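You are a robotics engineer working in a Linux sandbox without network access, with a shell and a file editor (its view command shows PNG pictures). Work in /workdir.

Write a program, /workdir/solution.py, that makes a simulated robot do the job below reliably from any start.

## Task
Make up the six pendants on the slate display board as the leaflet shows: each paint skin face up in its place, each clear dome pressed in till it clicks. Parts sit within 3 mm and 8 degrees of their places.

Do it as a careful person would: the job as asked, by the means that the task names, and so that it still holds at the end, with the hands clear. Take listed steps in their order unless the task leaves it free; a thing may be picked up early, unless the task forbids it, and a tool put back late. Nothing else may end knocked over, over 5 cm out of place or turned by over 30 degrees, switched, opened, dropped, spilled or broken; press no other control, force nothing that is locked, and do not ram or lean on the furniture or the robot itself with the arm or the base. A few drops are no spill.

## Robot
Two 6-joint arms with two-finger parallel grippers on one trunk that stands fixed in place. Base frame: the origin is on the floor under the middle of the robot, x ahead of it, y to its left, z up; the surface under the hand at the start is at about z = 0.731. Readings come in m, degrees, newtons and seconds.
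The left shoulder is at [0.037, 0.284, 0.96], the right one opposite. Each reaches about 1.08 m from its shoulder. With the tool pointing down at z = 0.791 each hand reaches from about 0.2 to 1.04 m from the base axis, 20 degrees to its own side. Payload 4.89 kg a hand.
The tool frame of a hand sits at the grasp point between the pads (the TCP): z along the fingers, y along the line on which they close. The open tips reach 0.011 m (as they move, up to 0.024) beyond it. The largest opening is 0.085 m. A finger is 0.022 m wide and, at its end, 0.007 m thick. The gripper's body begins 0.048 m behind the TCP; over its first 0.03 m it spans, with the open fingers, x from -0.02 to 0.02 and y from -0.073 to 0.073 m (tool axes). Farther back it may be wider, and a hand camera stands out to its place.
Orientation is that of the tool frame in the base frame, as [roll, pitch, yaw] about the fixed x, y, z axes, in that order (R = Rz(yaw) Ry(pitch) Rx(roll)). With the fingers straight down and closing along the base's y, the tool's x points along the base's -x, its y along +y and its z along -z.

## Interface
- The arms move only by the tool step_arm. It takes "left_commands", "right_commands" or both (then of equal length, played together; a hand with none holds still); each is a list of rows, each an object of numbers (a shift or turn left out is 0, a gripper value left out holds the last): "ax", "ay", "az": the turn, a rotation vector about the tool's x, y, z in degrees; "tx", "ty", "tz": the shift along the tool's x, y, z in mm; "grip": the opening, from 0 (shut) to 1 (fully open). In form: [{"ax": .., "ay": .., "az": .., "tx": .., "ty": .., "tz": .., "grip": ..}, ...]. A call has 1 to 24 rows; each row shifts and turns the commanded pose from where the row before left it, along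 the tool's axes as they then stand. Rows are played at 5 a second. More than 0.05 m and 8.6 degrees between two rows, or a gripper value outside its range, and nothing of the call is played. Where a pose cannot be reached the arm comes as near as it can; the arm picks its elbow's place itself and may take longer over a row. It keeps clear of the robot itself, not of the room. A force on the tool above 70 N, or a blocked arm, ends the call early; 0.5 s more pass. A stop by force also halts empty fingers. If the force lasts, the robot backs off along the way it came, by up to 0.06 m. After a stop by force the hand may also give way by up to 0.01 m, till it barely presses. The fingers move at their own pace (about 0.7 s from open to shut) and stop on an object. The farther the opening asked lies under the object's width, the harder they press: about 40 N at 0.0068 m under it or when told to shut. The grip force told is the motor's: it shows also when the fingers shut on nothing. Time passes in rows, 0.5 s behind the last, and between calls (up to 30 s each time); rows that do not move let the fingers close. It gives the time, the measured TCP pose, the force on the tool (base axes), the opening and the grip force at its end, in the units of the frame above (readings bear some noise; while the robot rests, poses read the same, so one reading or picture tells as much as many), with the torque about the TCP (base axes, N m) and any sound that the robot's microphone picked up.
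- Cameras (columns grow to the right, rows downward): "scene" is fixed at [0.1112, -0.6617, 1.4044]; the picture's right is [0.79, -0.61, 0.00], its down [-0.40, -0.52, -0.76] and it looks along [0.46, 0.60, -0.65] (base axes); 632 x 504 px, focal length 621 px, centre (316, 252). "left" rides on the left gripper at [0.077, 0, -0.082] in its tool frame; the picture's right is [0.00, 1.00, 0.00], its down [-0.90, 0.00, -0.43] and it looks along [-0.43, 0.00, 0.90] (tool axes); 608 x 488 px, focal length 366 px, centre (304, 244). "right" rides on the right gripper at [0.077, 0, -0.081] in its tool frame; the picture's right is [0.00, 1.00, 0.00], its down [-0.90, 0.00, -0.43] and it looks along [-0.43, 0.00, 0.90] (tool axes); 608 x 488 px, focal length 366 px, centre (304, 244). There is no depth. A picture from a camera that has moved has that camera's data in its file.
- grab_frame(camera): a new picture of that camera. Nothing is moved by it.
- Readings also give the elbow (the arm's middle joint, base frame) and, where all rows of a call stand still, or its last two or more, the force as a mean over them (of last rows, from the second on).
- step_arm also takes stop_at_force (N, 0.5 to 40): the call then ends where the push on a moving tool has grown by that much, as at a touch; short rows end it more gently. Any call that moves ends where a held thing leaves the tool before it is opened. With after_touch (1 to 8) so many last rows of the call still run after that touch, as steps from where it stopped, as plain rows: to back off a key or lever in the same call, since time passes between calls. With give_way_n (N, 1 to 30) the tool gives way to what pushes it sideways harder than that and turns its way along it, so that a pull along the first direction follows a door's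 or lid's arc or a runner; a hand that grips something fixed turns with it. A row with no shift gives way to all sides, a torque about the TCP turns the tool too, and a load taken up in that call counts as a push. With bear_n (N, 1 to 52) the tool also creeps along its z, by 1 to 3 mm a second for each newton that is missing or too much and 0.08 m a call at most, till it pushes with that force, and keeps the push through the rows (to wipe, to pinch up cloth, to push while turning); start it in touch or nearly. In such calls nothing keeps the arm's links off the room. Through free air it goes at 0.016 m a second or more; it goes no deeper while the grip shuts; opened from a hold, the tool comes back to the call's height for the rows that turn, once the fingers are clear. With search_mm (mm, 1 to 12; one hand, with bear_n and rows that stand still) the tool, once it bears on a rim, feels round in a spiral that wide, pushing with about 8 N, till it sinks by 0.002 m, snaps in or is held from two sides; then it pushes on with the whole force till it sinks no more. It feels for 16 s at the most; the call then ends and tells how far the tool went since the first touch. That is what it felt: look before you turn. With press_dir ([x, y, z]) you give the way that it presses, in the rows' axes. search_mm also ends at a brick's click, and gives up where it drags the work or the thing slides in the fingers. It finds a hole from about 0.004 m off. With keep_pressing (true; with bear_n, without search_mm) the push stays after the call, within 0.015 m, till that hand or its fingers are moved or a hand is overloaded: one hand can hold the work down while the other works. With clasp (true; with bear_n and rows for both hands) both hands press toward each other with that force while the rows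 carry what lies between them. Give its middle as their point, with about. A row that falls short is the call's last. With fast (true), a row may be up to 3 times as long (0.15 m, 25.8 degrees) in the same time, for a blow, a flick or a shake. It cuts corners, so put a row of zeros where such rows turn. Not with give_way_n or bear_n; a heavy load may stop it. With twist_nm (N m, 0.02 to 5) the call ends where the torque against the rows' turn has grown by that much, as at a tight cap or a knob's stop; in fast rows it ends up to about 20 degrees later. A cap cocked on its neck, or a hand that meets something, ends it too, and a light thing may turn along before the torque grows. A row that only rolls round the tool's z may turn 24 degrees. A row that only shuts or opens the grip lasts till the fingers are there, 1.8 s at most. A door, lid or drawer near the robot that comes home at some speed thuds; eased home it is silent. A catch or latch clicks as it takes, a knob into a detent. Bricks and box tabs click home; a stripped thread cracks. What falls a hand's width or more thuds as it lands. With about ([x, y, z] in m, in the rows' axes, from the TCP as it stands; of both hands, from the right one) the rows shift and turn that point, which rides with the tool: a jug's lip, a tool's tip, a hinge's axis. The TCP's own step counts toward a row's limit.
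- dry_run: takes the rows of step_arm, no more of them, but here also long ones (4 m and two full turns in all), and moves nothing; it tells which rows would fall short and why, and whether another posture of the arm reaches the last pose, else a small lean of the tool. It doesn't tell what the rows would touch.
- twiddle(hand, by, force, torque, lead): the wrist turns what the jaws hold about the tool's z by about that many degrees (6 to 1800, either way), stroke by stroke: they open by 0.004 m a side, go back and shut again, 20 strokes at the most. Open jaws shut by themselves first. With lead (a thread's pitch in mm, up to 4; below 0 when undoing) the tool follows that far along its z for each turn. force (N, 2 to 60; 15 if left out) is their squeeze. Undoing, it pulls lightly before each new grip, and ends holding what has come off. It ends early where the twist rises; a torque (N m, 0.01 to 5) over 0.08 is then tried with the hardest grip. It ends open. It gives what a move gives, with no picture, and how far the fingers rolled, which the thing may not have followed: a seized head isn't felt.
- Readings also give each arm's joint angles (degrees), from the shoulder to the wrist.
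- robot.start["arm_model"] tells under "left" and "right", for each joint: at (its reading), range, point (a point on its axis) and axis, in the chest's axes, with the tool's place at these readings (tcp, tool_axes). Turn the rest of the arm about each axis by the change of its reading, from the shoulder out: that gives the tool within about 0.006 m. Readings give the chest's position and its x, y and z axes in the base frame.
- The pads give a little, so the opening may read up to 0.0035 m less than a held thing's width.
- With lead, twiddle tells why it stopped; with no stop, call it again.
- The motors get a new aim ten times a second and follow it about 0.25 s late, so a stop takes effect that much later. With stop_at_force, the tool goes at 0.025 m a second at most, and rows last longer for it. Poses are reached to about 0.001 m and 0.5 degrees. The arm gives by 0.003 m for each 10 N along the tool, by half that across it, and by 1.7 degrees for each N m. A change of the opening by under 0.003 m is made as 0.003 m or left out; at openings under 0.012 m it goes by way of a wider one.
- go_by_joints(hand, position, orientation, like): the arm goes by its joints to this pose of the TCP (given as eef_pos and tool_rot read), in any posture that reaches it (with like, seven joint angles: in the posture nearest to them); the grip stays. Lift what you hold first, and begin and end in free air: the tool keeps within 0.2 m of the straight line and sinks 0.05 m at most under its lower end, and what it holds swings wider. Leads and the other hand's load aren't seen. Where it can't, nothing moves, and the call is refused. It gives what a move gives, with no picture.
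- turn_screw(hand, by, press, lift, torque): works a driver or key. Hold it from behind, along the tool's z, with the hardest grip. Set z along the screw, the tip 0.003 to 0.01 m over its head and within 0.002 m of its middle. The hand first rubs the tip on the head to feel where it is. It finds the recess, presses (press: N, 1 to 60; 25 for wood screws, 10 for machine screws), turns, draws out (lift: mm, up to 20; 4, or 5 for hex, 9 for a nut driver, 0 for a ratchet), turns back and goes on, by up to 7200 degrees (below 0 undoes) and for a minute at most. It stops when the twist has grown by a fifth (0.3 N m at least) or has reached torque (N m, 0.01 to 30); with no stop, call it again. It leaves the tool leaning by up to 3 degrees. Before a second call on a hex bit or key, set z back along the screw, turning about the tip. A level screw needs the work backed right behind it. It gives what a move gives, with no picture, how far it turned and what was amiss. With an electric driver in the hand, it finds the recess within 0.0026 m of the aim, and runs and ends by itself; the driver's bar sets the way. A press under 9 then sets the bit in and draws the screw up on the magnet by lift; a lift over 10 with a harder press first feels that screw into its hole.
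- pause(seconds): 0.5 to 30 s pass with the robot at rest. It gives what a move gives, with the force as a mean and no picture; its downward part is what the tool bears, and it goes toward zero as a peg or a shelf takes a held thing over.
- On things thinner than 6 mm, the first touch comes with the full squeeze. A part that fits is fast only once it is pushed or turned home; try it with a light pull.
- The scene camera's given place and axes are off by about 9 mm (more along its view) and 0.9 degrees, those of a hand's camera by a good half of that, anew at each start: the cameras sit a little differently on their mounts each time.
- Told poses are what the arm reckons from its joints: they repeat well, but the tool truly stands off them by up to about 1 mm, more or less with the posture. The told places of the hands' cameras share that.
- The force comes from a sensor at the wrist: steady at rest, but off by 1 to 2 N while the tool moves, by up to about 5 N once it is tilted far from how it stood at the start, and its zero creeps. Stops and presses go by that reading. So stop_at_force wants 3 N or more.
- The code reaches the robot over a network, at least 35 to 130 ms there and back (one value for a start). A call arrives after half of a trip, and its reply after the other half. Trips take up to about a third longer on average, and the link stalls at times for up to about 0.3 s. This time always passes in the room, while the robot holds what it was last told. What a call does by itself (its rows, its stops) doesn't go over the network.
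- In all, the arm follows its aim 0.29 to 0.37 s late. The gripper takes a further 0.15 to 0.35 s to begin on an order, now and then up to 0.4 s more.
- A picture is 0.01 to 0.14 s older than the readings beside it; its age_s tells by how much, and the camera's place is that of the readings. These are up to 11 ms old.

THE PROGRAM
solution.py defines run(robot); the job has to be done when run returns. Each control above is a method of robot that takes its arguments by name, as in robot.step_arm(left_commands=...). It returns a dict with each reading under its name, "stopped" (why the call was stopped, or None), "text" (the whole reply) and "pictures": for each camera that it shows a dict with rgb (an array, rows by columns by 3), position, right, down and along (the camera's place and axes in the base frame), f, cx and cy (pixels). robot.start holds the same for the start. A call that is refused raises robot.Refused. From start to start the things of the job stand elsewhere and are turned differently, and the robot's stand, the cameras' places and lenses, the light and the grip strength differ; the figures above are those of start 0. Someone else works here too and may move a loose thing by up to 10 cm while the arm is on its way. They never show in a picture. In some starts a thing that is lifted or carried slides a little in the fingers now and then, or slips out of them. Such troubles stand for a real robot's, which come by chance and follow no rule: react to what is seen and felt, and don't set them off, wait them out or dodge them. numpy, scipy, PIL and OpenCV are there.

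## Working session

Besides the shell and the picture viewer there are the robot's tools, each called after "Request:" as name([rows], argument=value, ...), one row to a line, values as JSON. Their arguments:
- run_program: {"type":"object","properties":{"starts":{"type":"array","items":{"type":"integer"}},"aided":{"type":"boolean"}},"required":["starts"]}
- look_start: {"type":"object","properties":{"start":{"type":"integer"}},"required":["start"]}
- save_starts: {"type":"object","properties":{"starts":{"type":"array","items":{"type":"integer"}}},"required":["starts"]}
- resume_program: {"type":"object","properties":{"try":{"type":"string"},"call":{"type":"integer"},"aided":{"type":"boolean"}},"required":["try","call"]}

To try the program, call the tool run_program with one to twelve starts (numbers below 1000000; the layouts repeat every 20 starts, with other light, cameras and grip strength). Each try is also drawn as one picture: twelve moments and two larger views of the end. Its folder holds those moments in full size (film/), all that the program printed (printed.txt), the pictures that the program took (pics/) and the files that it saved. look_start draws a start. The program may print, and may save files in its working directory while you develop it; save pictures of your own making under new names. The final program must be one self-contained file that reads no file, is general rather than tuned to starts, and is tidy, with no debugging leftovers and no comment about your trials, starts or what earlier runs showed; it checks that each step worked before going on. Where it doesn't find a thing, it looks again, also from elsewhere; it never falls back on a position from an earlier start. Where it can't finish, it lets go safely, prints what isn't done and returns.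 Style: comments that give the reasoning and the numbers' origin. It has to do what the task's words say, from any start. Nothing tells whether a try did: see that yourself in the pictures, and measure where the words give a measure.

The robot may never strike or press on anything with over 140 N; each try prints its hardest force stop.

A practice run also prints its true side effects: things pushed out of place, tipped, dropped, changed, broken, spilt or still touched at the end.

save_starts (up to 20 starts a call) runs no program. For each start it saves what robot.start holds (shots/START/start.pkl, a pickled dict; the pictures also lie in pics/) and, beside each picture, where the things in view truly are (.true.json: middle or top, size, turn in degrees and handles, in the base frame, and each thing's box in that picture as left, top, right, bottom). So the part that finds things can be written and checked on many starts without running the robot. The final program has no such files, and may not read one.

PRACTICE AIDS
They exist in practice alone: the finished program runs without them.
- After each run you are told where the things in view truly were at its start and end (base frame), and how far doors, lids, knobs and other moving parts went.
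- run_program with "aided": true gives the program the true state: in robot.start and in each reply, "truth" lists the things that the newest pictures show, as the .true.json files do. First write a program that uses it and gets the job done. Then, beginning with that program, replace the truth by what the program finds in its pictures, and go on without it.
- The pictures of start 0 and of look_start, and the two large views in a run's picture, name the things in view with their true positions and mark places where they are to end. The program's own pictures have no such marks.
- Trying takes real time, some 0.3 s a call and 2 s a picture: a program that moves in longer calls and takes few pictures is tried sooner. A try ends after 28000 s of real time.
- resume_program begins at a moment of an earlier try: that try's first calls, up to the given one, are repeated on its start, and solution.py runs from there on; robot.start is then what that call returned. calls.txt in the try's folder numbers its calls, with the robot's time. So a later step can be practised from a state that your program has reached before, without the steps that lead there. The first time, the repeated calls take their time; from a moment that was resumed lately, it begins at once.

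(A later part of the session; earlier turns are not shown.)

Request:
run_program(starts=[0,41], aided=true)

```text
start 0: the program ran to its end; ended at 822 s after 575 calls; force stops 0; side effects: none; picture: runs/010_start0/film.png
truly, at the start (base frame, m): slate display board middle [0.547, 0.093, 0.74], turned 170.0 degrees; display strip middle [0.352, 0.114, 0.738], turned -104.0 degrees; display strip middle [0.578, 0.477, 0.738], turned -60.0 degrees; pendant bezel middle [0.455, 0.362, 0.737], turned 140.0 degrees; red paint skin disc middle [0.626, -0.104, 0.752], turned -90.0 degrees; pendant bezel middle [0.318, 0.487, 0.737], turned -79.0 degrees; yellow paint skin disc middle [0.627, -0.228, 0.752], turned -90.0 degrees; pendant bezel middle [0.353, 0.299, 0.737], turned -165.0 degrees; green paint skin disc middle [0.564, -0.104, 0.752], turned -90.0 degrees; pendant bezel middle [0.559, 0.329, 0.737], turned -169.0 degrees; blue paint skin disc middle [0.565, -0.228, 0.752], turned -90.0 degrees; pendant bezel middle [0.761, 0.391, 0.737], turned -27.0 degrees; purple paint skin disc middle [0.564, -0.166, 0.752], turned -90.0 degrees; pendant bezel middle [0.455, 0.446, 0.737], turned -44.0 degrees; pink paint skin disc middle [0.626, -0.166, 0.752], turned -90.0 degrees; clear dome middle [0.335, -0.175, 0.739], turned 94.0 degrees
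truly, at the end (base frame, m): slate display board middle [0.547, 0.093, 0.74], turned 170.0 degrees; display strip middle [0.352, 0.114, 0.738], turned -104.0 degrees; display strip middle [0.555, 0.133, 0.751], turned -10.0 degrees; yellow paint skin disc middle [0.556, 0.129, 0.759], turned -10.0 degrees; pendant bezel middle [0.556, 0.134, 0.76], turned -10.0 degrees; green paint skin disc middle [0.613, 0.119, 0.759], turned -9.0 degrees; pendant bezel middle [0.613, 0.124, 0.76], turned -9.0 degrees; clear dome middle [0.612, 0.119, 0.769], turned 112.0 degrees; clear dome middle [0.469, -0.328, 0.739], turned -82.0 degrees; clear dome middle [0.578, -0.342, 0.739], turned 34.0 degrees; clear dome middle [0.571, 0.187, 0.748], turned 11.0 degrees; clear dome middle [0.307, -0.019, 0.739], turned 144.0 degrees; clear dome middle [0.555, 0.129, 0.769], turned 46.0 degrees; pendant leaflet middle [0.785, 0.11, 0.864], turned -88.0 degrees; poured clock disc middle [0.534, -0.606, 0.762], turned -90.0 degrees; skin rest middle [0.595, -0.166, 0.741], turned -90.0 degrees
Trouble: the part looks different from close by
Trouble: the part looks different from close by
Trouble: the part looks different from close by
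Trouble: the part looks different from close by
Trouble: the part does not sit in its seat
Trouble: the part looks different from close by
Trouble: the part looks different from close by
Trouble: the part looks different from close by
Trouble: the part looks different from close by
Trouble: the part looks different from close by
Trouble: the part looks different from close by
Trouble: the part looks different from close by
Trouble: the part looks different from close by
Trouble: the part looks different from close by
Trouble: the part looks different from close by
Trouble: the part looks different from close by
Trouble: the fingers did not close on the part
Trouble: the part looks different from close by
Trouble: the part looks different from close by
Trouble: the part is no longer where it was seen
Trouble: the part is no longer where it was seen
Trouble: the part looks different from close by
Trouble: the part is no longer where it was seen
Trouble: the part is no longer where it was seen
Trouble: the part is no longer where it was seen
Trouble: the part is no longer where it was seen
Trouble: the part is no longer where it was seen
Trouble: the part looks different from close by
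Trouble: the part is no longer where it was seen
Trouble: the part looks different from close by
Trouble: the part looks different from close by
Trouble: the part is no longer where it was seen
Trouble: the part looks different from close by
Trouble: the part looks different from close by
Trouble: the part is no longer where it was seen
Trouble: the part is no longer where it was seen
Trouble: the part does not sit in its seat
Trouble: the part is no longer where it was seen
Trouble: the part is no longer where it was seen
Trouble: the part is no longer where it was seen
Trouble: the part looks different from close by
Not done: lower strip, bezel of the blue pendant, bezel of the purple pendant, bezel of the pink pendant, red skin, blue skin, purple skin, pink skin, dome of the red pendant, dome of the blue pendant, dome of the purple pendant, dome of the pink pendant

start 41: the program ran to its end; ended at 896 s after 566 calls; force stops 0; side effects: none; picture: runs/010_start41/film.png
truly, at the start (base frame, m): slate display board middle [0.503, 0.082, 0.749], turned 98.0 degrees; display strip middle [0.297, 0.064, 0.747], turned -93.0 degrees; display strip middle [0.531, 0.325, 0.747], turned -87.0 degrees; red paint skin disc middle [0.568, -0.128, 0.761], turned -95.0 degrees; pendant bezel middle [0.443, 0.265, 0.746], turned 76.0 degrees; yellow paint skin disc middle [0.558, -0.251, 0.761], turned -95.0 degrees; pendant bezel middle [0.35, 0.217, 0.746], turned 58.0 degrees; green paint skin disc middle [0.506, -0.123, 0.761], turned -95.0 degrees; pendant bezel middle [0.447, 0.44, 0.746], turned 90.0 degrees; blue paint skin disc middle [0.497, -0.246, 0.761], turned -95.0 degrees; purple paint skin disc middle [0.501, -0.185, 0.761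], turned -95.0 degrees; pendant bezel middle [0.66, 0.279, 0.746], turned 14.0 degrees; pink paint skin disc middle [0.563, -0.189, 0.761], turned -95.0 degrees; clear dome middle [0.362, 0.041, 0.748], turned -108.0 degrees; clear dome middle [0.403, -0.367, 0.748], turned 61.0 degrees; clear dome middle [0.332, -0.269, 0.754], turned -117.0 degrees
truly, at the end (base frame, m): slate display board middle [0.503, 0.082, 0.749], turned 98.0 degrees; display strip middle [0.543, 0.087, 0.76], turned -82.0 degrees; display strip middle [0.463, 0.076, 0.76], turned -82.0 degrees; pendant bezel middle [0.554, 0.029, 0.781], turned -82.0 degrees; red paint skin disc middle [0.532, 0.144, 0.768], turned -90.0 degrees; pendant bezel middle [0.553, 0.03, 0.769], turned -83.0 degrees; yellow paint skin disc middle [0.539, 0.086, 0.768], turned -79.0 degrees; pendant bezel middle [0.544, 0.087, 0.769], turned -82.0 degrees; green paint skin disc middle [0.506, -0.123, 0.761], turned -95.0 degrees; pendant bezel middle [0.464, 0.075, 0.769], turned -82.0 degrees; blue paint skin disc middle [0.497, -0.246, 0.761], turned -95.0 degrees; pendant bezel middle [0.297, 0.344, 0.746], turned -45.0 degrees; purple paint skin disc middle [0.458, 0.074, 0.768], turned -82.0 degrees; pendant bezel middle [0.536, 0.145, 0.769], turned -82.0 degrees; pink paint skin disc middle [0.563, -0.189, 0.761], turned -95.0 degrees; clear dome middle [0.459, 0.075, 0.778], turned -101.0 degrees
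Trouble: the part is no longer where it was seen
Trouble: the part does not sit in its seat
Trouble: the part is no longer where it was seen
Trouble: the part does not sit in its seat
Trouble: the part is no longer where it was seen
Trouble: the arm fell short of its goal
Trouble: the arm fell short of its goal
Trouble: the arm fell short of its goal
Trouble: the arm fell short of its goal
Trouble: the arm fell short of its goal
Trouble: the arm fell short of its goal
Trouble: the arm fell short of its goal
Trouble: the arm fell short of its goal
Trouble: the arm fell short of its goal
Trouble: the arm fell short of its goal
Trouble: the arm fell short of its goal
Trouble: the arm fell short of its goal
Trouble: the arm fell short of its goal
Trouble: the arm fell short of its goal
Trouble: the arm fell short of its goal
Trouble: the arm fell short of its goal
Trouble: the arm fell short of its goal
Trouble: the arm fell short of its goal
Trouble: the arm fell short of its goal
Trouble: the arm fell short of its goal
Trouble: the arm fell short of its goal
Trouble: the arm fell short of its goal
Trouble: the arm fell short of its goal
Trouble: the arm fell short of its goal
Trouble: the arm fell short of its goal
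Trouble: the arm fell short of its goal
Trouble: the part is no longer where it was seen
Trouble: the part is no longer where it was seen
Trouble: the part does not sit in its seat
Trouble: neither hand can get at the part
Trouble: neither hand can get at the part
Trouble: neither hand can get at the part
Trouble: neither hand can get at the part
Trouble: neither hand can get at the part
Trouble: neither hand can get at the part
Trouble: neither hand can get at the part
Trouble: the part does not sit in its seat
Trouble: neither hand can get at the part
Trouble: neither hand can get at the part
Trouble: neither hand can get at the part
Trouble: neither hand can get at the part
Trouble: neither hand can get at the part
Trouble: neither hand can get at the part
Trouble: neither hand can get at the part
Trouble: neither hand can get at the part
Trouble: neither hand can get at the part
Not done: bezel of the green pendant, bezel of the blue pendant, bezel of the pink pendant, red skin, yellow skin, green skin, blue skin, pink skin, dome of the red pendant, dome of the yellow pendant, dome of the green pendant, dome of the blue pendant, dome of the pink pendant
```

```bash
cd /workdir; ls; wc -l src/*.py; cat src/p1.py src/p2.py
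```

```text
dev
pics
runs
shots
solution.py
src
start0
   68 src/dbg.py
   25 src/dbg_survey.py
  169 src/p1.py
  241 src/p2.py
  300 src/p3.py
  254 src/p4.py
  506 src/p5.py
 1563 total
"""Make up the six pendants on the slate display board.

The hands map the table with their cameras, calibrate those on a thing of known
shape, and then follow the leaflet: strips, bezels, paint skins, domes. Each part
goes through one loop: find it, measure it, grip it, measure it in the fingers,
seat it by feel, and look whether it sits. What goes wrong on the way only sends
the part round that loop again.

Lengths are in mm, angles in degrees and forces in N. A pose is a 4 x 4 matrix,
in the base frame unless said otherwise.
"""
import itertools
import operator

import cv2
import numpy as np
from numpy.linalg import inv, norm
from scipy import ndimage
from scipy.spatial.transform import Rotation


# ------------------------------------------------------------------ geometry

def pose(at=(0, 0, 0), turn=(0, 0, 0)):
    """The pose with this origin and this rotation vector."""
    matrix = np.eye(4)
    matrix[:3, :3] = cv2.Rodrigues(np.radians(np.asarray(turn, float)))[0]
    matrix[:3, 3] = at
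    return matrix


def flat(x, y, z, yaw=0):
    return pose((x, y, z), (0, 0, yaw))


def raised(where, height):
    return pose((0, 0, height)) @ where


def apply(where, points):
    return np.asarray(points, float) @ where[:3, :3].T + where[:3, 3]


def offset(start, end):
    """Shift and rotation vector from one pose to another, in the axes of the first."""
    step = inv(start) @ end
    return np.r_[step[:3, 3], Rotation.from_matrix(step[:3, :3]).as_rotvec(degrees=True)]


def nudged(where, step):
    """The reverse of offset."""
    return where @ pose(step[:3], step[3:])


def apart(one, other):
    """Distance between two poses as seen from above."""
    return norm(one[:2, 3] - other[:2, 3])


def yaw_of(where):
    return np.degrees(np.arctan2(-where[0, 1], where[1, 1]))


def tilt_of(where):
    return np.degrees(np.arccos(min(1.0, abs(where[2, 2]))))


def wrapped(angle):
    return (angle + 180) % 360 - 180


def unit(vectors):
    return vectors / (norm(vectors, axis=-1, keepdims=True) + 1e-12)


# -------------------------------------------------------------------- shapes
# An edge is sampled as rows of point, tangent and facing; a sample can be seen
# from the side that it faces. A facing is given as (outward, upward).
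# All sizes were measured on the kit, by fitting these edges to close pictures.

TOP, OUTSIDE, INSIDE = (0, 1), (1, -0.15), (-1, -0.15)


def line(start, end, z, facing=TOP):
    """Samples of a level straight edge, with its outside to the right."""
    start, end = np.array([*start, z], float), np.array([*end, z], float)
    count = max(3, int(norm(end - start) / 4))
    along = unit(end - start)
    points = start + np.outer((np.arange(count) + 0.5) / count, end - start)
    faces = [along[1] * facing[0], -along[0] * facing[0], facing[1]]
    return np.c_[points, np.tile([*along, *faces], (count, 1))]


def rectangle(length, width, z, facing=TOP, y=0):
    corners = np.array([(-1, -1), (1, -1), (1, 1), (-1, 1)]) * (length / 2, width / 2) + (0, y)
    return np.vstack([line(corners[i - 1], corners[i], z, facing) for i in range(4)])


def circle(radius, z, facing=TOP, centre=(0, 0), arc=(0, 360), count=60):
    angle = np.radians(arc[0] + (arc[1] - arc[0]) * (np.arange(count) + 0.5) / count)
    cos, sin, one = np.cos(angle), np.sin(angle), np.ones(count)
    return np.c_[centre[0] + radius * cos, centre[1] + radius * sin, z * one,
                 -sin, cos, 0 * one, facing[0] * cos, facing[0] * sin, facing[1] * one]


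class Shape:
    """A kind of thing. Its origin lies in the middle of its foot.

    outline holds the edges, all at one height, by which it is searched for;
    details are further edges that help to measure it.
    """

    def __init__(self, name, size, outline, *details):
        self.name, self.outline = name, outline
        self.edges = np.vstack([outline, *details])
        self.length, self.width, self.height = size
        self.round = self.length == self.width
        if self.round:
            rim = circle(self.width / 2, 0, count=20)[:, :2]
        else:
            rim = np.array([(-1, -1), (1, -1), (1, 1), (-1, 1)]) * size[:2] / 2
        self.hull = np.array([(x, y, z) for x, y in rim for z in (0, self.height)])

    def distance(self, points):
        """Signed distance of points, given in the shape's frame, from its solid hull."""
        above = abs(points[:, 2] - self.height / 2) - self.height / 2
        if self.round:
            beyond = np.c_[norm(points[:, :2], axis=1) - self.width / 2, above]
        else:
            beyond = np.c_[abs(points[:, :2]) - (self.length / 2, self.width / 2), above]
        return norm(np.maximum(beyond, 0), axis=1) + np.minimum(beyond.max(axis=1), 0)


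# Seats in the frame of what holds them. Slots and loops point along +y.
RECESSES = [flat(0, 40, 13), flat(0, -40, 13)]
POCKETS = [flat(x, -4, 10) for x in (-58, 0, 58)]
SKIN_SEAT, DOME_SEAT = flat(0, 0, 3.5), flat(0, 0, 7.3)

BOARD = Shape("board", (210, 170, 18),
              np.vstack([rectangle(210, 170, 18)]
                        + [rectangle(177.2, 59.2, 18, y=y) for y in (40, -40)]),
              rectangle(210, 170, 0, OUTSIDE))
STRIP = Shape("strip", (176, 58, 14),
              np.vstack([line((-88, 29), (-88, -29), 14), line((-88, -29), (88, -29), 14),
                         line((88, -29), (88, 29), 14)]
                        + [line((min(88, x + 22), 29), (max(-88, x - 22), 29), 14)
                           for x in (-87, -29, 29, 87)]
                        + [circle(20.6, 14, centre=(x, -4), arc=(112, 428), count=30)
                           for x in (-58, 0, 58)]),
              *[line((x + side, 17), (x + side, 28), 14)
                for x in (-58, 0, 58) for side in (-6.25, 6.25)])
LOOP = np.vstack([circle(5.3, 4.3, centre=(0, 24.4), arc=(-20, 200), count=12),
                  circle(2.75, 4.3, centre=(0, 24.4), count=10)])
BEZEL = Shape("bezel", (40, 40, 12), circle(20, 12), circle(18.45, 12),
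              circle(17.5, 3.5, (-1, 0)), circle(20, 2, OUTSIDE), LOOP)
SKIN = Shape("skin", (34, 34, 4), circle(17, 3.8), circle(17, 0.6, OUTSIDE))
# Clear glass shows only its silhouette: the foot in front, the shoulder behind.
DOME = Shape("dome", (34.6, 34.6, 15), circle(17.6, 0, (1, 0), count=90),
             circle(17.4, 9.5, (-1, 0), count=90))
REST = Shape("skin rest", (188, 124, 10), rectangle(188, 124, 10))
MAT = Shape("mat", (199, 135, 6), rectangle(199, 135, 6, (-1, 0)), rectangle(199, 135, 0, (1, 0)))
POST_HEIGHT = 19  # the skins lie on posts, this far above the table
LEAFLET_WIDTH, LEAFLET_DEPTH, LEAFLET_HEIGHT = 424, 165, 275  # a wedge that leans back by 30

# The leaflet's view from above, with the loops up: rows from the top, then from the left.
COLOURS = [("red", "yellow", "green"), ("blue", "purple", "pink")]
# Hue of each paint, and of the wooden rest, as the hand cameras show it.
HUES = {"red": 2, "yellow": 47, "green": 115, "blue": 218, "purple": 272, "pink": 335}
WOOD_HUE = 32


# -------------------------------------------------------------------- vision

def tip_of(opening):
    """How far the tips stand beyond the TCP. They swing on links; fitted to touches."""
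    return np.sqrt(57.5 ** 2 - (opening / 2 - 5.6) ** 2) - 33.3


def sample(image, pixels):
    """The image's values at an array of fractional (column, row) places."""
    grid = pixels.reshape(len(pixels), -1, 2).astype(np.float32)
    values = cv2.remap(image, grid, None, cv2.INTER_LINEAR)
    return values.reshape(pixels.shape[:-1] + image.shape[2:])


def greenness(logs):
    return logs[..., 1] - (logs[..., 0] + logs[..., 2]) / 2


class View:
    """One picture of a hand's camera."""

    DARK = 20  # grey levels added before the logarithm, so that grain in the dark stays small

    def __init__(self, picture, arm):
        self.arm, self.tool, self.rgb = arm, arm.pose, picture["rgb"]
        self.told = pose(np.array(picture["position"]) * 1000)
        axes = np.transpose([picture[axis] for axis in ("right", "down", "along")])
        self.told[:3, :3] = Rotation.from_matrix(axes).as_matrix()
        self.focus = picture["f"]
        self.centre = np.array([picture["cx"], picture["cy"]]) - 0.5
        # In logarithms an edge is as strong in shadow as in light.
        self.logs = np.log(cv2.GaussianBlur(self.rgb.astype(np.float32), (0, 0), 0.7) + self.DARK)
        self.grain = max(0.003, np.median(norm(np.diff(self.logs[::4], axis=1), axis=2)))
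        self.clear = np.zeros(self.rgb.shape[:2], np.uint8)
        self.clear[4:-4, 4:-4] = 1
        # Boxes round each finger and its links; wider while the camera's place is unsure.
        half, tip, spare = arm.opening / 2, tip_of(arm.opening), 1 if arm.calibrated else 6
        for depth, across, along in ((11, (half, half + 9), (tip - 40, tip)),
                                     (8, (half + 5, half + 16), (tip - 42, tip - 8)),
                                     (15, (half + 3, half + 26), (-60, tip - 42))):
            for side in (-1, 1):
                box = itertools.product((-depth - spare, depth + spare),
                                        (side * (across[0] - spare), side * (across[1] + spare)),
                                        (along[0], along[1] + spare))
                self.blank(self.clear, apply(self.tool, list(box)))

    @property
    def camera(self):
        return self.told @ self.arm.mount_error

    @property
    def eye(self):
        return self.camera[:3, 3]

    def project(self, points, camera=None):
        camera = self.camera if camera is None else camera
        local = (points - camera[:3, 3]) @ camera[:3, :3]
        return self.centre + self.focus * local[..., :2] / np.maximum(local[..., 2:], 5)

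    def blank(self, mask, points):
        """Strike the convex hull of these points from a mask."""
        cv2.fillConvexPoly(mask, cv2.convexHull(np.int32(np.round(self.project(points)))), 0)

    def without(self, things):
        """This view with these things masked, for measuring what lies behind them."""
        other = object.__new__(View)
        other.__dict__.update(self.__dict__)
        mask = np.ones_like(self.clear)
        for thing in things:
            self.blank(mask, apply(thing.pose, thing.shape.hull))
        other.clear = self.clear & cv2.erode(mask, np.ones((7, 7), np.uint8))
        return other

    def shows(self, points):
        return sample(self.clear, self.project(points)) > 0

    def slid(self, where, rise):
        """A pose moved along the line of sight, so that it shows at the same place."""
        sight = self.eye - where[:3, 3]
        return pose(sight * rise / sight[2]) @ where

    def colour(self, where, radius, z):
        """Median colour on a disc about a pose's axis: hue, saturation and logarithms."""
        points = apply(where, np.vstack([circle(radius * share, z, count=30)[:, :3]
                                         for share in (0.3, 0.6, 0.8, 1)]))
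        shown = self.shows(points)
        logs = np.median(sample(self.logs, self.project(points[shown | ~shown.any()])), axis=0)
        rgb = np.maximum(np.exp(logs) - self.DARK, 1)
        hue, saturation, _ = cv2.cvtColor(rgb[None, None], cv2.COLOR_RGB2HSV)[0, 0]
        return hue, saturation, logs


class Trace:
    """Where a view shows the edges that are expected at a pose.

    slide lets the whole pattern shift by so many pixels first, which keeps
    single samples from settling on a parallel edge. window is how far, in
    pixels, each sample then looks for itself.
    """

    STEP = 0.5  # pixels between the samples across an edge

    def __init__(self, view, edges, where, window=0.7, slide=0):
        points = apply(where, edges[:, :3])
        facing = np.sum(edges[:, 6:] @ where[:3, :3].T * (view.eye - points), axis=1) > 0
        used = facing & view.shows(points)
        self.view, self.points = view, edges[used, :3]
        self.share, self.score = used.sum() / max(1, facing.sum()), 0.0
        self.usable = used.sum() >= 8
        if not self.usable:
            return
        pixels = view.project(points[used])
        along = unit(view.project(apply(where, self.points + 0.1 * edges[used, 3:6])) - pixels)
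        self.normals = along[:, ::-1] * (1, -1)
        reach = np.ceil(slide + 2 * window + 2)
        across = np.arange(-reach, reach + 0.1, self.STEP)
        patch = sample(view.logs, pixels[:, None, None]
                       + across[:, None, None] * self.normals[:, None, None]
                       + np.array([-1.5, 0, 1.5])[:, None] * along[:, None, None])
        profile = patch.mean(axis=2)
        slope = norm(profile[:, 2:] - profile[:, :-2], axis=2) + 1e-9
        sideways = norm(patch[:, 1:-1, 2] - patch[:, 1:-1, 0], axis=2) / 3
        across = across[1:-1]
        # An edge counts fully once it stands clear of the grain and runs the right way.
        merit = slope ** 2 / (slope ** 2 + view.grain ** 2 + 4 * sideways ** 2)
        rows, expected = np.arange(len(pixels)), np.zeros(len(pixels))
        if slide:
            ridge = merit * (slope / ndimage.maximum_filter1d(slope, 7, axis=1)) ** 2
            shifts = np.mgrid[-slide:slide + 1, -slide:slide + 1].reshape(2, -1).T
            moves = shifts[norm(shifts, axis=1) <= slide] @ self.normals.T
            cells = np.round((moves - across[0]) / self.STEP).astype(int)
            expected = moves[np.argmax(ridge[rows, cells].sum(axis=1))]
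        crest = np.zeros(slope.shape, bool)
        crest[:, 1:-1] = (slope[:, 1:-1] >= slope[:, :-2]) & (slope[:, 1:-1] > slope[:, 2:])
        liking = crest * merit * np.exp(-0.5 * ((across - expected[:, None]) / (1.5 * window)) ** 2)
        best = np.clip(np.argmax(liking, axis=1), 1, len(across) - 2)
        before, peak, after = (slope[rows, best + i] for i in (-1, 0, 1))
        vertex = (after - before) / np.maximum(2 * (2 * peak - before - after), 1e-9)
        found = across[best] + self.STEP * np.clip(vertex, -1, 1)
        self.targets = pixels + found[:, None] * self.normals
        self.weights = (crest * merit)[rows, best] * np.exp(-0.5 * ((found - expected) / window) ** 2)
        self.score = float(self.weights.mean())

    def misfit(self, where, camera=None):
        """Weighted distances from the edges. Errors along an edge are not independent,
        so that a view counts like 40 samples with 0.3 pixels of noise."""
        pixels = self.view.project(apply(where, self.points), camera)
        scale = np.sqrt(self.weights * min(1, 40 / len(pixels))) / 0.3
        return scale * np.sum((pixels - self.targets) * self.normals, axis=1)


def improve(residuals, values):
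    """One Gauss-Newton step."""
    now = residuals(values)
    slopes = np.transpose([(residuals(values + step) - now) / 0.01
                           for step in 0.01 * np.eye(len(values))])
    return values - np.linalg.lstsq(slopes, now, rcond=None)[0]


# How far a fit may stray from its guess: shifts and turns in the thing's own axes.
LYING = np.array([20, 20, 1.0, 0.3, 0.3, 20])
LEVEL = np.array([20, 20, 15, 0.5, 0.5, 20])
FREE = np.array([20, 20, 15, 15, 15, 20])
SCORE = operator.itemgetter(1)  # of what fit returns


def fit(views, edges, guess, leeway, slide=4):
    """The pose near a guess at which the edges lie on those of the views, and a
    score from 0 to 1: the share of them that the worst view bears out."""
    step = np.zeros(6)
    for window in (2, 1.5, 1.2, 1, 0.7, 0.7):
        traces = [Trace(view, edges, nudged(guess, step), window, slide) for view in views]
        traces, slide = [trace for trace in traces if trace.usable], 0
        if not traces:
            return guess, 0.0
        step = improve(lambda s: np.concatenate(
            [trace.misfit(nudged(guess, s)) for trace in traces] + [s / leeway]), step)
    return nudged(guess, step), min(trace.score for trace in traces)


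class Plan:
    """A view redrawn from straight above, true to scale for one height."""

    def __init__(self, view, z, cell):
        height = view.eye[2] - z
        # Beyond some 50 degrees from the vertical, things are too distorted to be matched.
        steps = np.arange(-1.2 * height, 1.2 * height, cell)
        grid = np.stack(np.broadcast_arrays(view.eye[0] + steps[:, None],
                                            view.eye[1] + steps[None], z), axis=-1)
        pixels = view.project(grid)
        clear = cv2.erode(sample(view.clear, pixels), np.ones((3, 3), np.uint8))
        left, top, width, depth = cv2.boundingRect(clear)
        crop = np.s_[top:top + max(depth, 3), left:left + max(width, 3)]
        self.grid, self.cell, clear = grid[crop], cell, clear[crop]
        blur = max(0.3, 0.5 * cell * view.focus / height)
        logs = sample(cv2.GaussianBlur(view.logs, (0, 0), blur), pixels[crop])
        dx, dy = cv2.Scharr(logs, -1, 0, 1), cv2.Scharr(logs, -1, 1, 0)
        energy = np.sum(dx * dx + dy * dy, axis=2)
        floor = 3 * np.median(energy[clear > 0]) + 1e-6 if clear.any() else 1
        # Edge directions as doubled angles, so that it doesn't matter which side is brighter.
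        doubled = np.dstack([np.sum(dx * dx - dy * dy, axis=2), np.sum(2 * dx * dy, axis=2)])
        self.field = np.float32(doubled * (clear / (energy + floor))[..., None])

    def directions(self):
        """The yaws, modulo 90, along which much straight edge runs."""
        smooth = cv2.GaussianBlur(self.field, (0, 0), 2)
        angle = np.degrees(np.arctan2(smooth[..., 1], smooth[..., 0])) / 2
        votes = np.bincount(np.int32(np.round(angle)).ravel() % 90,
                            norm(smooth, axis=2).ravel() ** 4, 90)
        votes = ndimage.gaussian_filter1d(votes, 0.7, mode="wrap")
        peaks = np.flatnonzero(votes == ndimage.maximum_filter1d(votes, 5, mode="wrap"))
        return peaks[np.argsort(-votes[peaks])][:7]

    def matches(self, outline, yaws, least, most):
        """Poses, the best first, at which an outline agrees with the edge directions."""
        half = int(norm(outline[:, :2], axis=1).max() / self.cell) + 2
        padded = np.pad(self.field, ((half, half), (half, half), (0, 0)))
        scores = []
        for yaw in yaws:
            turn = flat(0, 0, 0, yaw)
            cells = np.int32(np.round(apply(turn, outline[:, :3]) / self.cell)) + half
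            tx, ty, _ = apply(turn, outline[:, 3:6]).T
            pattern = np.zeros((2 * half + 1, 2 * half + 1, 2), np.float32)
            np.add.at(pattern, (cells[:, 0], cells[:, 1]), np.c_[ty * ty - tx * tx, -2 * tx * ty])
            scores.append(cv2.matchTemplate(padded, pattern, cv2.TM_CCORR) / len(outline))
        best, which = np.max(scores, axis=0), np.argmax(scores, axis=0)
        peaks = np.argwhere((best > least) & (best == ndimage.maximum_filter(best, half)))
        peaks = sorted(map(tuple, peaks), key=lambda peak: -best[peak])[:most]
        return [flat(*(self.grid[peak] - (0, 0, outline[0, 2])), yaws[which[peak]])
                for peak in peaks]


def turned_to_loop(views, where):
    """A bezel's pose, turned about its axis to where the views show the loop, and how well."""
    def agreement(yaw):
        return np.mean([Trace(view, LOOP, where @ flat(0, 0, 0, yaw), 1).score for view in views])

    yaw = max(range(0, 360, 3), key=agreement)
    return where @ flat(0, 0, 0, yaw), agreement(yaw)
```

```bash
cd /workdir; cat src/p3.py
```

```text
# ----------------------------------------------------------------- the table

class Thing:
    """Something that was seen on the table."""

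    def __init__(self, shape, where, colour=None):
        self.shape, self.pose, self.colour = shape, where, colour
        self.seated = False
        self.failures = 0
        self.pattern = None  # of a skin, to tell how it is turned
        self.sighting = np.inf  # distance of the best look at it so far

    def distance(self, points):
        return self.shape.distance(apply(inv(self.pose), points))

    def beside(self, points):
        """Distance of points from the thing as seen from above; negative over it."""
        local = apply(inv(self.pose), np.c_[points[:, :2], np.full(len(points), self.pose[2, 3])])
        if self.shape.round:
            return norm(local[:, :2], axis=1) - self.shape.width / 2
        return (abs(local[:, :2]) - (self.shape.length / 2, self.shape.width / 2)).max(axis=1)

    @property
    def top(self):
        return self.pose[2, 3] + self.shape.height


def paint_of(view, where):
    """The name of the paint on a disc at this pose, or None if it shows none."""
    hue, saturation, _ = view.colour(where, 12, SKIN.height)
    name = min(HUES, key=lambda paint: abs(wrapped(hue - HUES[paint])))
    # The table is a dull green and bare wood a dull yellow, so those two must be vivid.
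    vivid = saturation > (0.45 if name in ("green", "yellow") else 0.28)
    return name if vivid and abs(wrapped(hue - HUES[name])) < min(22, abs(hue - WOOD_HUE)) else None


def pattern_of(view, where):
    """Spectrum of a skin's marbling along rings, without the slow changes that light makes."""
    rings = apply(where, [circle(radius, SKIN.height, count=180)[:, :3] for radius in range(4, 16)])
    spectrum = np.fft.rfft(sample(view.logs, view.project(rings)).mean(axis=2))
    spectrum[:, :3] = 0
    return unit(spectrum)


class Table:
    """What is known of the table, its walls and all that stands on it."""

    CELL = 5

    def __init__(self):
        self.z = 735.0  # about as the brief gives it; measured once the board is found
        xs, ys = np.arange(-100, 1500, self.CELL), np.arange(-1400, 1400, self.CELL)
        self.cells = np.stack(np.meshgrid(xs, ys, indexing="ij"), axis=-1).astype(float)
        self.seen = np.zeros(self.cells.shape[:2], bool)
        self.green = self.seen.copy()
        self.frame = np.eye(4)  # x runs from the front edge to the back wall
        self.low, self.high = np.full(2, -2000.0), np.full(2, 2000.0)  # its corners in that frame
        self.leaflets = []
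        self.surveyed = False
        self.things = []

    def all(self, shape):
        return [thing for thing in self.things if thing.shape is shape]

    def forget(self, thing):
        if thing in self.things:
            self.things.remove(thing)

    # -- room to move

    def chart(self, view):
        """Add a view from high up to the map of the green top, and outline the top anew."""
        points = np.dstack([self.cells, np.full(self.seen.shape, self.z)])
        pixels = view.project(points)
        shown = (sample(view.clear, pixels) > 0) & ((points - view.eye) @ view.camera[:3, 2] > 50)
        shown &= norm(points - view.eye, axis=2) < 2.2 * (view.eye[2] - self.z)
        logs = sample(cv2.GaussianBlur(view.logs, (0, 0), 1.2), pixels)
        # Walls, floor and paper are beige or brown: more red than green, under any colour cast.
        green = shown & (greenness(logs) > 0.055) & (logs[..., 1] > logs[..., 0] + 0.01)
        self.seen |= shown
        self.green |= ndimage.binary_opening(green)
        patches, _ = ndimage.label(self.green)
        sizes = np.bincount(patches.ravel())
        top = self.cells[self.green & (sizes[patches] > 400)]
        if len(top) == 0:
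            return
        hull = cv2.convexHull(np.float32(top))[:, 0]
        # The top is far longer than deep, so it is narrowest straight across.
        yaw = min(np.arange(-60, 60, 0.5), key=lambda a: np.ptp(hull @ flat(0, 0, 0, a)[:2, 0]))
        self.frame = flat(0, 0, 0, yaw)
        local = hull @ self.frame[:2, :2]
        self.low, self.high = local.min(axis=0), local.max(axis=0)

    def find_leaflets(self):
        """Find the leaflets by their lower edges: green before and beside, none behind."""
        points = self.cells.reshape(-1, 2)
        explained = self.green.copy()
        for thing in self.things:
            if not thing.shape.round:
                explained |= thing.beside(points).reshape(explained.shape) < 8
        evidence = np.float32(self.seen) - 2 * np.float32(explained & self.seen)
        evidence[(self.cells @ self.frame[:2, 0] < self.low[0] + 50)] = -1
        span = np.arange(-250, 251, self.CELL)
        around = np.stack(np.meshgrid(span, span, indexing="ij"), axis=-1)
        yaws, scores = yaw_of(self.frame) + np.arange(-16, 17, 2), []
        for yaw in yaws:
            behind, aside = np.moveaxis(around @ flat(0, 0, 0, yaw)[:2, :2], 2, 0)
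            inner = (behind >= 0) & (behind < 30) & (abs(aside) < LEAFLET_WIDTH / 2)
            outer = (behind >= -15) & (behind < 30) & (abs(aside) < LEAFLET_WIDTH / 2 + 25)
            outer &= ~inner
            scores.append(np.minimum(cv2.filter2D(evidence, -1, inner / inner.sum()),
                                     -cv2.filter2D(evidence, -1, outer / outer.sum())))
        best, self.leaflets = np.max(scores, axis=0), []
        while best.max() > 0.4:
            peak = np.unravel_index(np.argmax(best), best.shape)
            yaw = yaws[np.argmax([score[peak] for score in scores])]
            self.leaflets.append(flat(*self.cells[peak], 0, yaw))
            local = (self.cells - self.cells[peak]) @ self.leaflets[-1][:2, :2]
            best[(abs(local) < (100, LEAFLET_WIDTH)).all(axis=2)] = 0

    def leaflet_distance(self, points):
        distance = np.full(points.shape[:-1], np.inf)
        for leaflet in self.leaflets:
            x, y, z = np.moveaxis(apply(inv(raised(leaflet, self.z)), points), -1, 0)
            face = (z * LEAFLET_DEPTH - x * LEAFLET_HEIGHT) / np.hypot(LEAFLET_DEPTH, LEAFLET_HEIGHT)
            side = np.max([face, z - LEAFLET_HEIGHT, x - LEAFLET_DEPTH - 50], axis=0)
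            end = abs(y) - LEAFLET_WIDTH / 2
            distance = np.minimum(distance, np.where((side > 0) & (end > 0), np.hypot(side, end),
                                                     np.maximum(side, end)))
        return distance

    def room(self, points):
        """Distance of points from all that is tall. Beyond the known top there is taken
        to be wall, except on the robot's side."""
        x, y, z = np.moveaxis(apply(inv(self.frame), points), -1, 0)
        distance = np.min([self.high[0] - x, self.high[1] - y, y - self.low[1],
                           self.leaflet_distance(points)], axis=0)
        return distance if self.surveyed else np.minimum(distance, z - self.z - LEAFLET_HEIGHT)

    def lattice(self, spacing, border):
        """Evenly spread points on the top."""
        axes = [np.linspace(low + border, high - border,
                            max(1, int(np.ceil((high - low - 2 * border) / spacing)) + 1))
                for low, high in zip(self.low, self.high)]
        return apply(self.frame, [(x, y, self.z) for x, y in itertools.product(*axes)])

    def free_spots(self, part):
        """Places on the bare top where a part can lie in any turn, with room for the fingers."""
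        radius = norm(part.shape.hull[0, :2]) + 25
        spots = self.lattice(30, radius + 20)
        bare = ndimage.distance_transform_edt(ndimage.binary_closing(self.green, iterations=5))
        cells = np.int32((spots[:, :2] - self.cells[0, 0]) / self.CELL)
        free = bare[cells[:, 0], cells[:, 1]] * self.CELL > radius - 15
        for thing in self.things:
            if thing is not part:
                free &= thing.beside(spots) > radius
        return spots[free]

    # -- things

    def heights(self, points, beneath):
        """Height of the highest of these things, or of the top, under each point."""
        return np.max([np.full(len(points), self.z)] + [
            np.where(thing.beside(points) < 0, thing.top, self.z) for thing in beneath], axis=0)

    def resting_poses(self, shape, where):
        """The ways in which a part can lie at this place: level on what is under it,
        or, across an edge, tipped until its middle is lowest."""
        x, y, yaw = where[0, 3], where[1, 3], yaw_of(where)
        beneath = [thing for thing in self.things
                   if apart(thing.pose, where) > 20 or thing.shape.length > shape.length]
        foot = np.vstack([shape.outline[::2, :3] * (share, share, 0) for share in (0.4, 0.7, 0.97)])
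        foot = apply(flat(0, 0, 0, yaw), np.r_[[(0, 0, 0)], foot])
        heights = self.heights(foot + (x, y, 0), beneath)
        poses = [flat(x, y, z, yaw) for z in sorted(set(heights), key=lambda z: z != heights[0])]
        if shape is SKIN and any(rest.beside(where[None, :3, 3]) < 0 for rest in self.all(REST)):
            poses.insert(0, flat(x, y, self.z + POST_HEIGHT, yaw))
        if np.ptp(heights) > 2:
            turns = [tilt * np.array([np.cos(a), np.sin(a), 0]) for tilt in (2, 5, 10, 15, 20, 28, 36)
                     for a in np.radians(np.arange(0, 360, 15))]
            middles = [np.max(heights - apply(pose(turn=turn), foot)[:, 2]) for turn in turns]
            poses.append(pose((x, y, min(middles)), turns[np.argmin(middles)]) @ flat(0, 0, 0, yaw))
        return poses

    def measure(self, views, shape, where, edges=None):
        """Fit a part that shows at about this pose, in each way in which it can lie there."""
        edges = shape.edges if edges is None else edges
        eye, middle = views[0].eye, np.array([0, 0, edges[:, 2].mean()])
        ray = apply(where, middle) - eye
        leeway = LYING * (1, 1, 1 if views[0].arm.calibrated else 5, 1, 1, 1)
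        best, least = (where, 0.0), 0
        for guess in self.resting_poses(shape, where):
            centre = apply(guess, middle)
            guess[:3, 3] += eye + ray * (centre[2] - eye[2]) / ray[2] - centre
            tipped = tilt_of(guess) > 1
            found = fit(views, edges, guess, leeway + tipped * np.array([0, 0, 1, 4, 4, 0]))
            if found[1] > least:
                # The likelier poses come first, so a later one has to be clearly better.
                best, least = found, found[1] + 0.03
        return best

    def enter(self, view, shape, where, colour=None):
        """Note a sighting, as a thing already known if it can be that one."""
        single = colour is not None or shape in (BOARD, REST, MAT)
        known = [thing for thing in self.all(shape)
                 if thing.colour == colour and (single or apart(thing.pose, where) < 25)]
        thing = known[0] if known else Thing(shape, where, colour)
        if thing.seated:
            return thing
        if not known:
            self.things.append(thing)
        if shape in (BOARD, REST, MAT) and where[:3, 1] @ thing.pose[:3, 1] < 0:
            where = where @ flat(0, 0, 0, 180)  # they look the same both ways round
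        sighting = norm(view.eye - where[:3, 3]) * (1 if view.arm.calibrated else 3)
        if sighting < max(330, thing.sighting) or apart(thing.pose, where) > 25:
            thing.pose, thing.sighting = where, sighting
        return thing

    def spot_large(self, view):
        """Find the board, the strips, the skin rest and the mat in a view."""
        plan, found = Plan(view, self.z + 13, (view.eye[2] - self.z) / 170), []
        directions = plan.directions()
        for shape in (BOARD, STRIP, REST, MAT):
            turns = (0, 180) if shape is STRIP else (0,)
            yaws = [sum(angles) for angles in itertools.product(directions, (0, 90), turns)]
            for guess in plan.matches(shape.outline, yaws, 0.25, 4 if shape is STRIP else 2):
                if any(thing.beside(guess[None, :3, 3]) < 0 for thing in found
                       if shape is not STRIP or thing.shape is STRIP):
                    continue
                where, score = max((fit([view], shape.edges, view.slid(guess, rise) @ flat(0, 0, 0, turn), LEVEL)
                                    for rise in (0, -12, 12, 24) for turn in turns), key=SCORE)
                hue, saturation, logs = view.colour(where, 20, shape.height)
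                wooden = saturation > 0.3 and abs(hue - WOOD_HUE) < 15
                dark = logs.mean() < np.median(view.logs[view.clear > 0]) - 0.1 and not wooden
                # A bare rectangle is easily mimicked, so it must fit well and have its colour.
                sure = {REST: wooden and score > 0.8, MAT: dark and score > 0.8}.get(shape, score > 0.7)
                if sure and Trace(view, shape.edges, where).share > 0.7:
                    found.append(self.enter(view, shape, where))
        return found

    def identify(self, view, where):
        """Tell which round part shows at about this pose, if any: its shape, pose and paint."""
        if paint_of(view, where):
            found, score = self.measure([view], SKIN, raised(where, -2))
            paint = paint_of(view, found)
            return (SKIN, found, paint) if paint and score > 0.5 else None
        cup, cup_score = self.measure([view], BEZEL, raised(where, -9), BEZEL.edges[:-len(LOOP)])
        # Glass shows the colour of what is under it; a bezel is grey and has its loop.
        inside = greenness(view.colour(where, 11, 0)[2])
        outside = greenness(sample(view.logs, view.project(apply(where, circle(26, 0)[:, :3]))))
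        opaque = inside < 0.5 * np.percentile(outside, 15) and np.percentile(outside, 15) > 0.055
        if cup_score > 0.4:
            cup, loop_score = turned_to_loop([view], cup)
            if opaque or cup_score + loop_score > 1.12:
                return BEZEL, cup, None
        found, score = self.measure([view], DOME, raised(where, -5))
        return (DOME, found, None) if score > 0.52 and not opaque else None

    def spot_round(self, view):
        """Find the loose bezels, skins and domes in a view."""
        plan, found = Plan(view, self.z + 12, max(0.8, (view.eye[2] - self.z) / 350)), []
        # Rings of several sizes, for the three kinds lying higher or lower than the plan.
        rings = [ring for radius in (17, 18.5, 20, 21.5, 15.5)
                 for ring in plan.matches(circle(radius, 0), [0], 0.33, 16)]
        # Pockets, and parts that sit in them, are rings too.
        taken = [apply(strip.pose @ pocket, (0, 0, 6)) for strip in self.all(STRIP)
                 for pocket in POCKETS]
        taken += [apply(thing.pose, (0, 0, 10)) for thing in self.all(BEZEL) if thing.seated]
        taken = [(point, 9) for point in taken]
        for ring in rings:
            point = ring[:3, 3]
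            local = apply(inv(self.frame), point)[:2]
            if (any(norm(np.cross(other - point, unit(view.eye - point))) < gap for other, gap in taken)
                    or (local < self.low - 10).any() or (local > self.high + 10).any()
                    or self.leaflet_distance(np.linspace(point, view.eye, 40)).min() < 8
                    or not view.shows(apply(ring, BEZEL.hull * (1, 1, 0))).all()):
                continue
            identity = self.identify(view, ring)
            taken.append((point, 22 if identity else 3))
            if identity:
                found.append(self.enter(view, *identity))
        return found

    def spot(self, view, large=True):
        """Bring the things up to date with a view. A loose part is dropped from the
        list when a good look at its place no longer shows it."""
        found = (self.spot_large(view) if large else []) + self.spot_round(view)
        for thing in list(self.things):
            if thing in found or thing.seated or not (thing.shape.round or large and thing.shape is STRIP):
                continue
            replaced = any(apart(thing.pose, other.pose) < 20 for other in found
                           if other.shape.round and thing.shape.round and other.sighting <= thing.sighting)
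            sight = view.eye - thing.pose[:3, 3]
            plain = (norm(sight) < 330 and sight[2] > 0.85 * norm(sight)
                     and view.shows(apply(thing.pose, thing.shape.hull * 1.1)).all())
            if replaced or plain:
                self.forget(thing)
        return found
```

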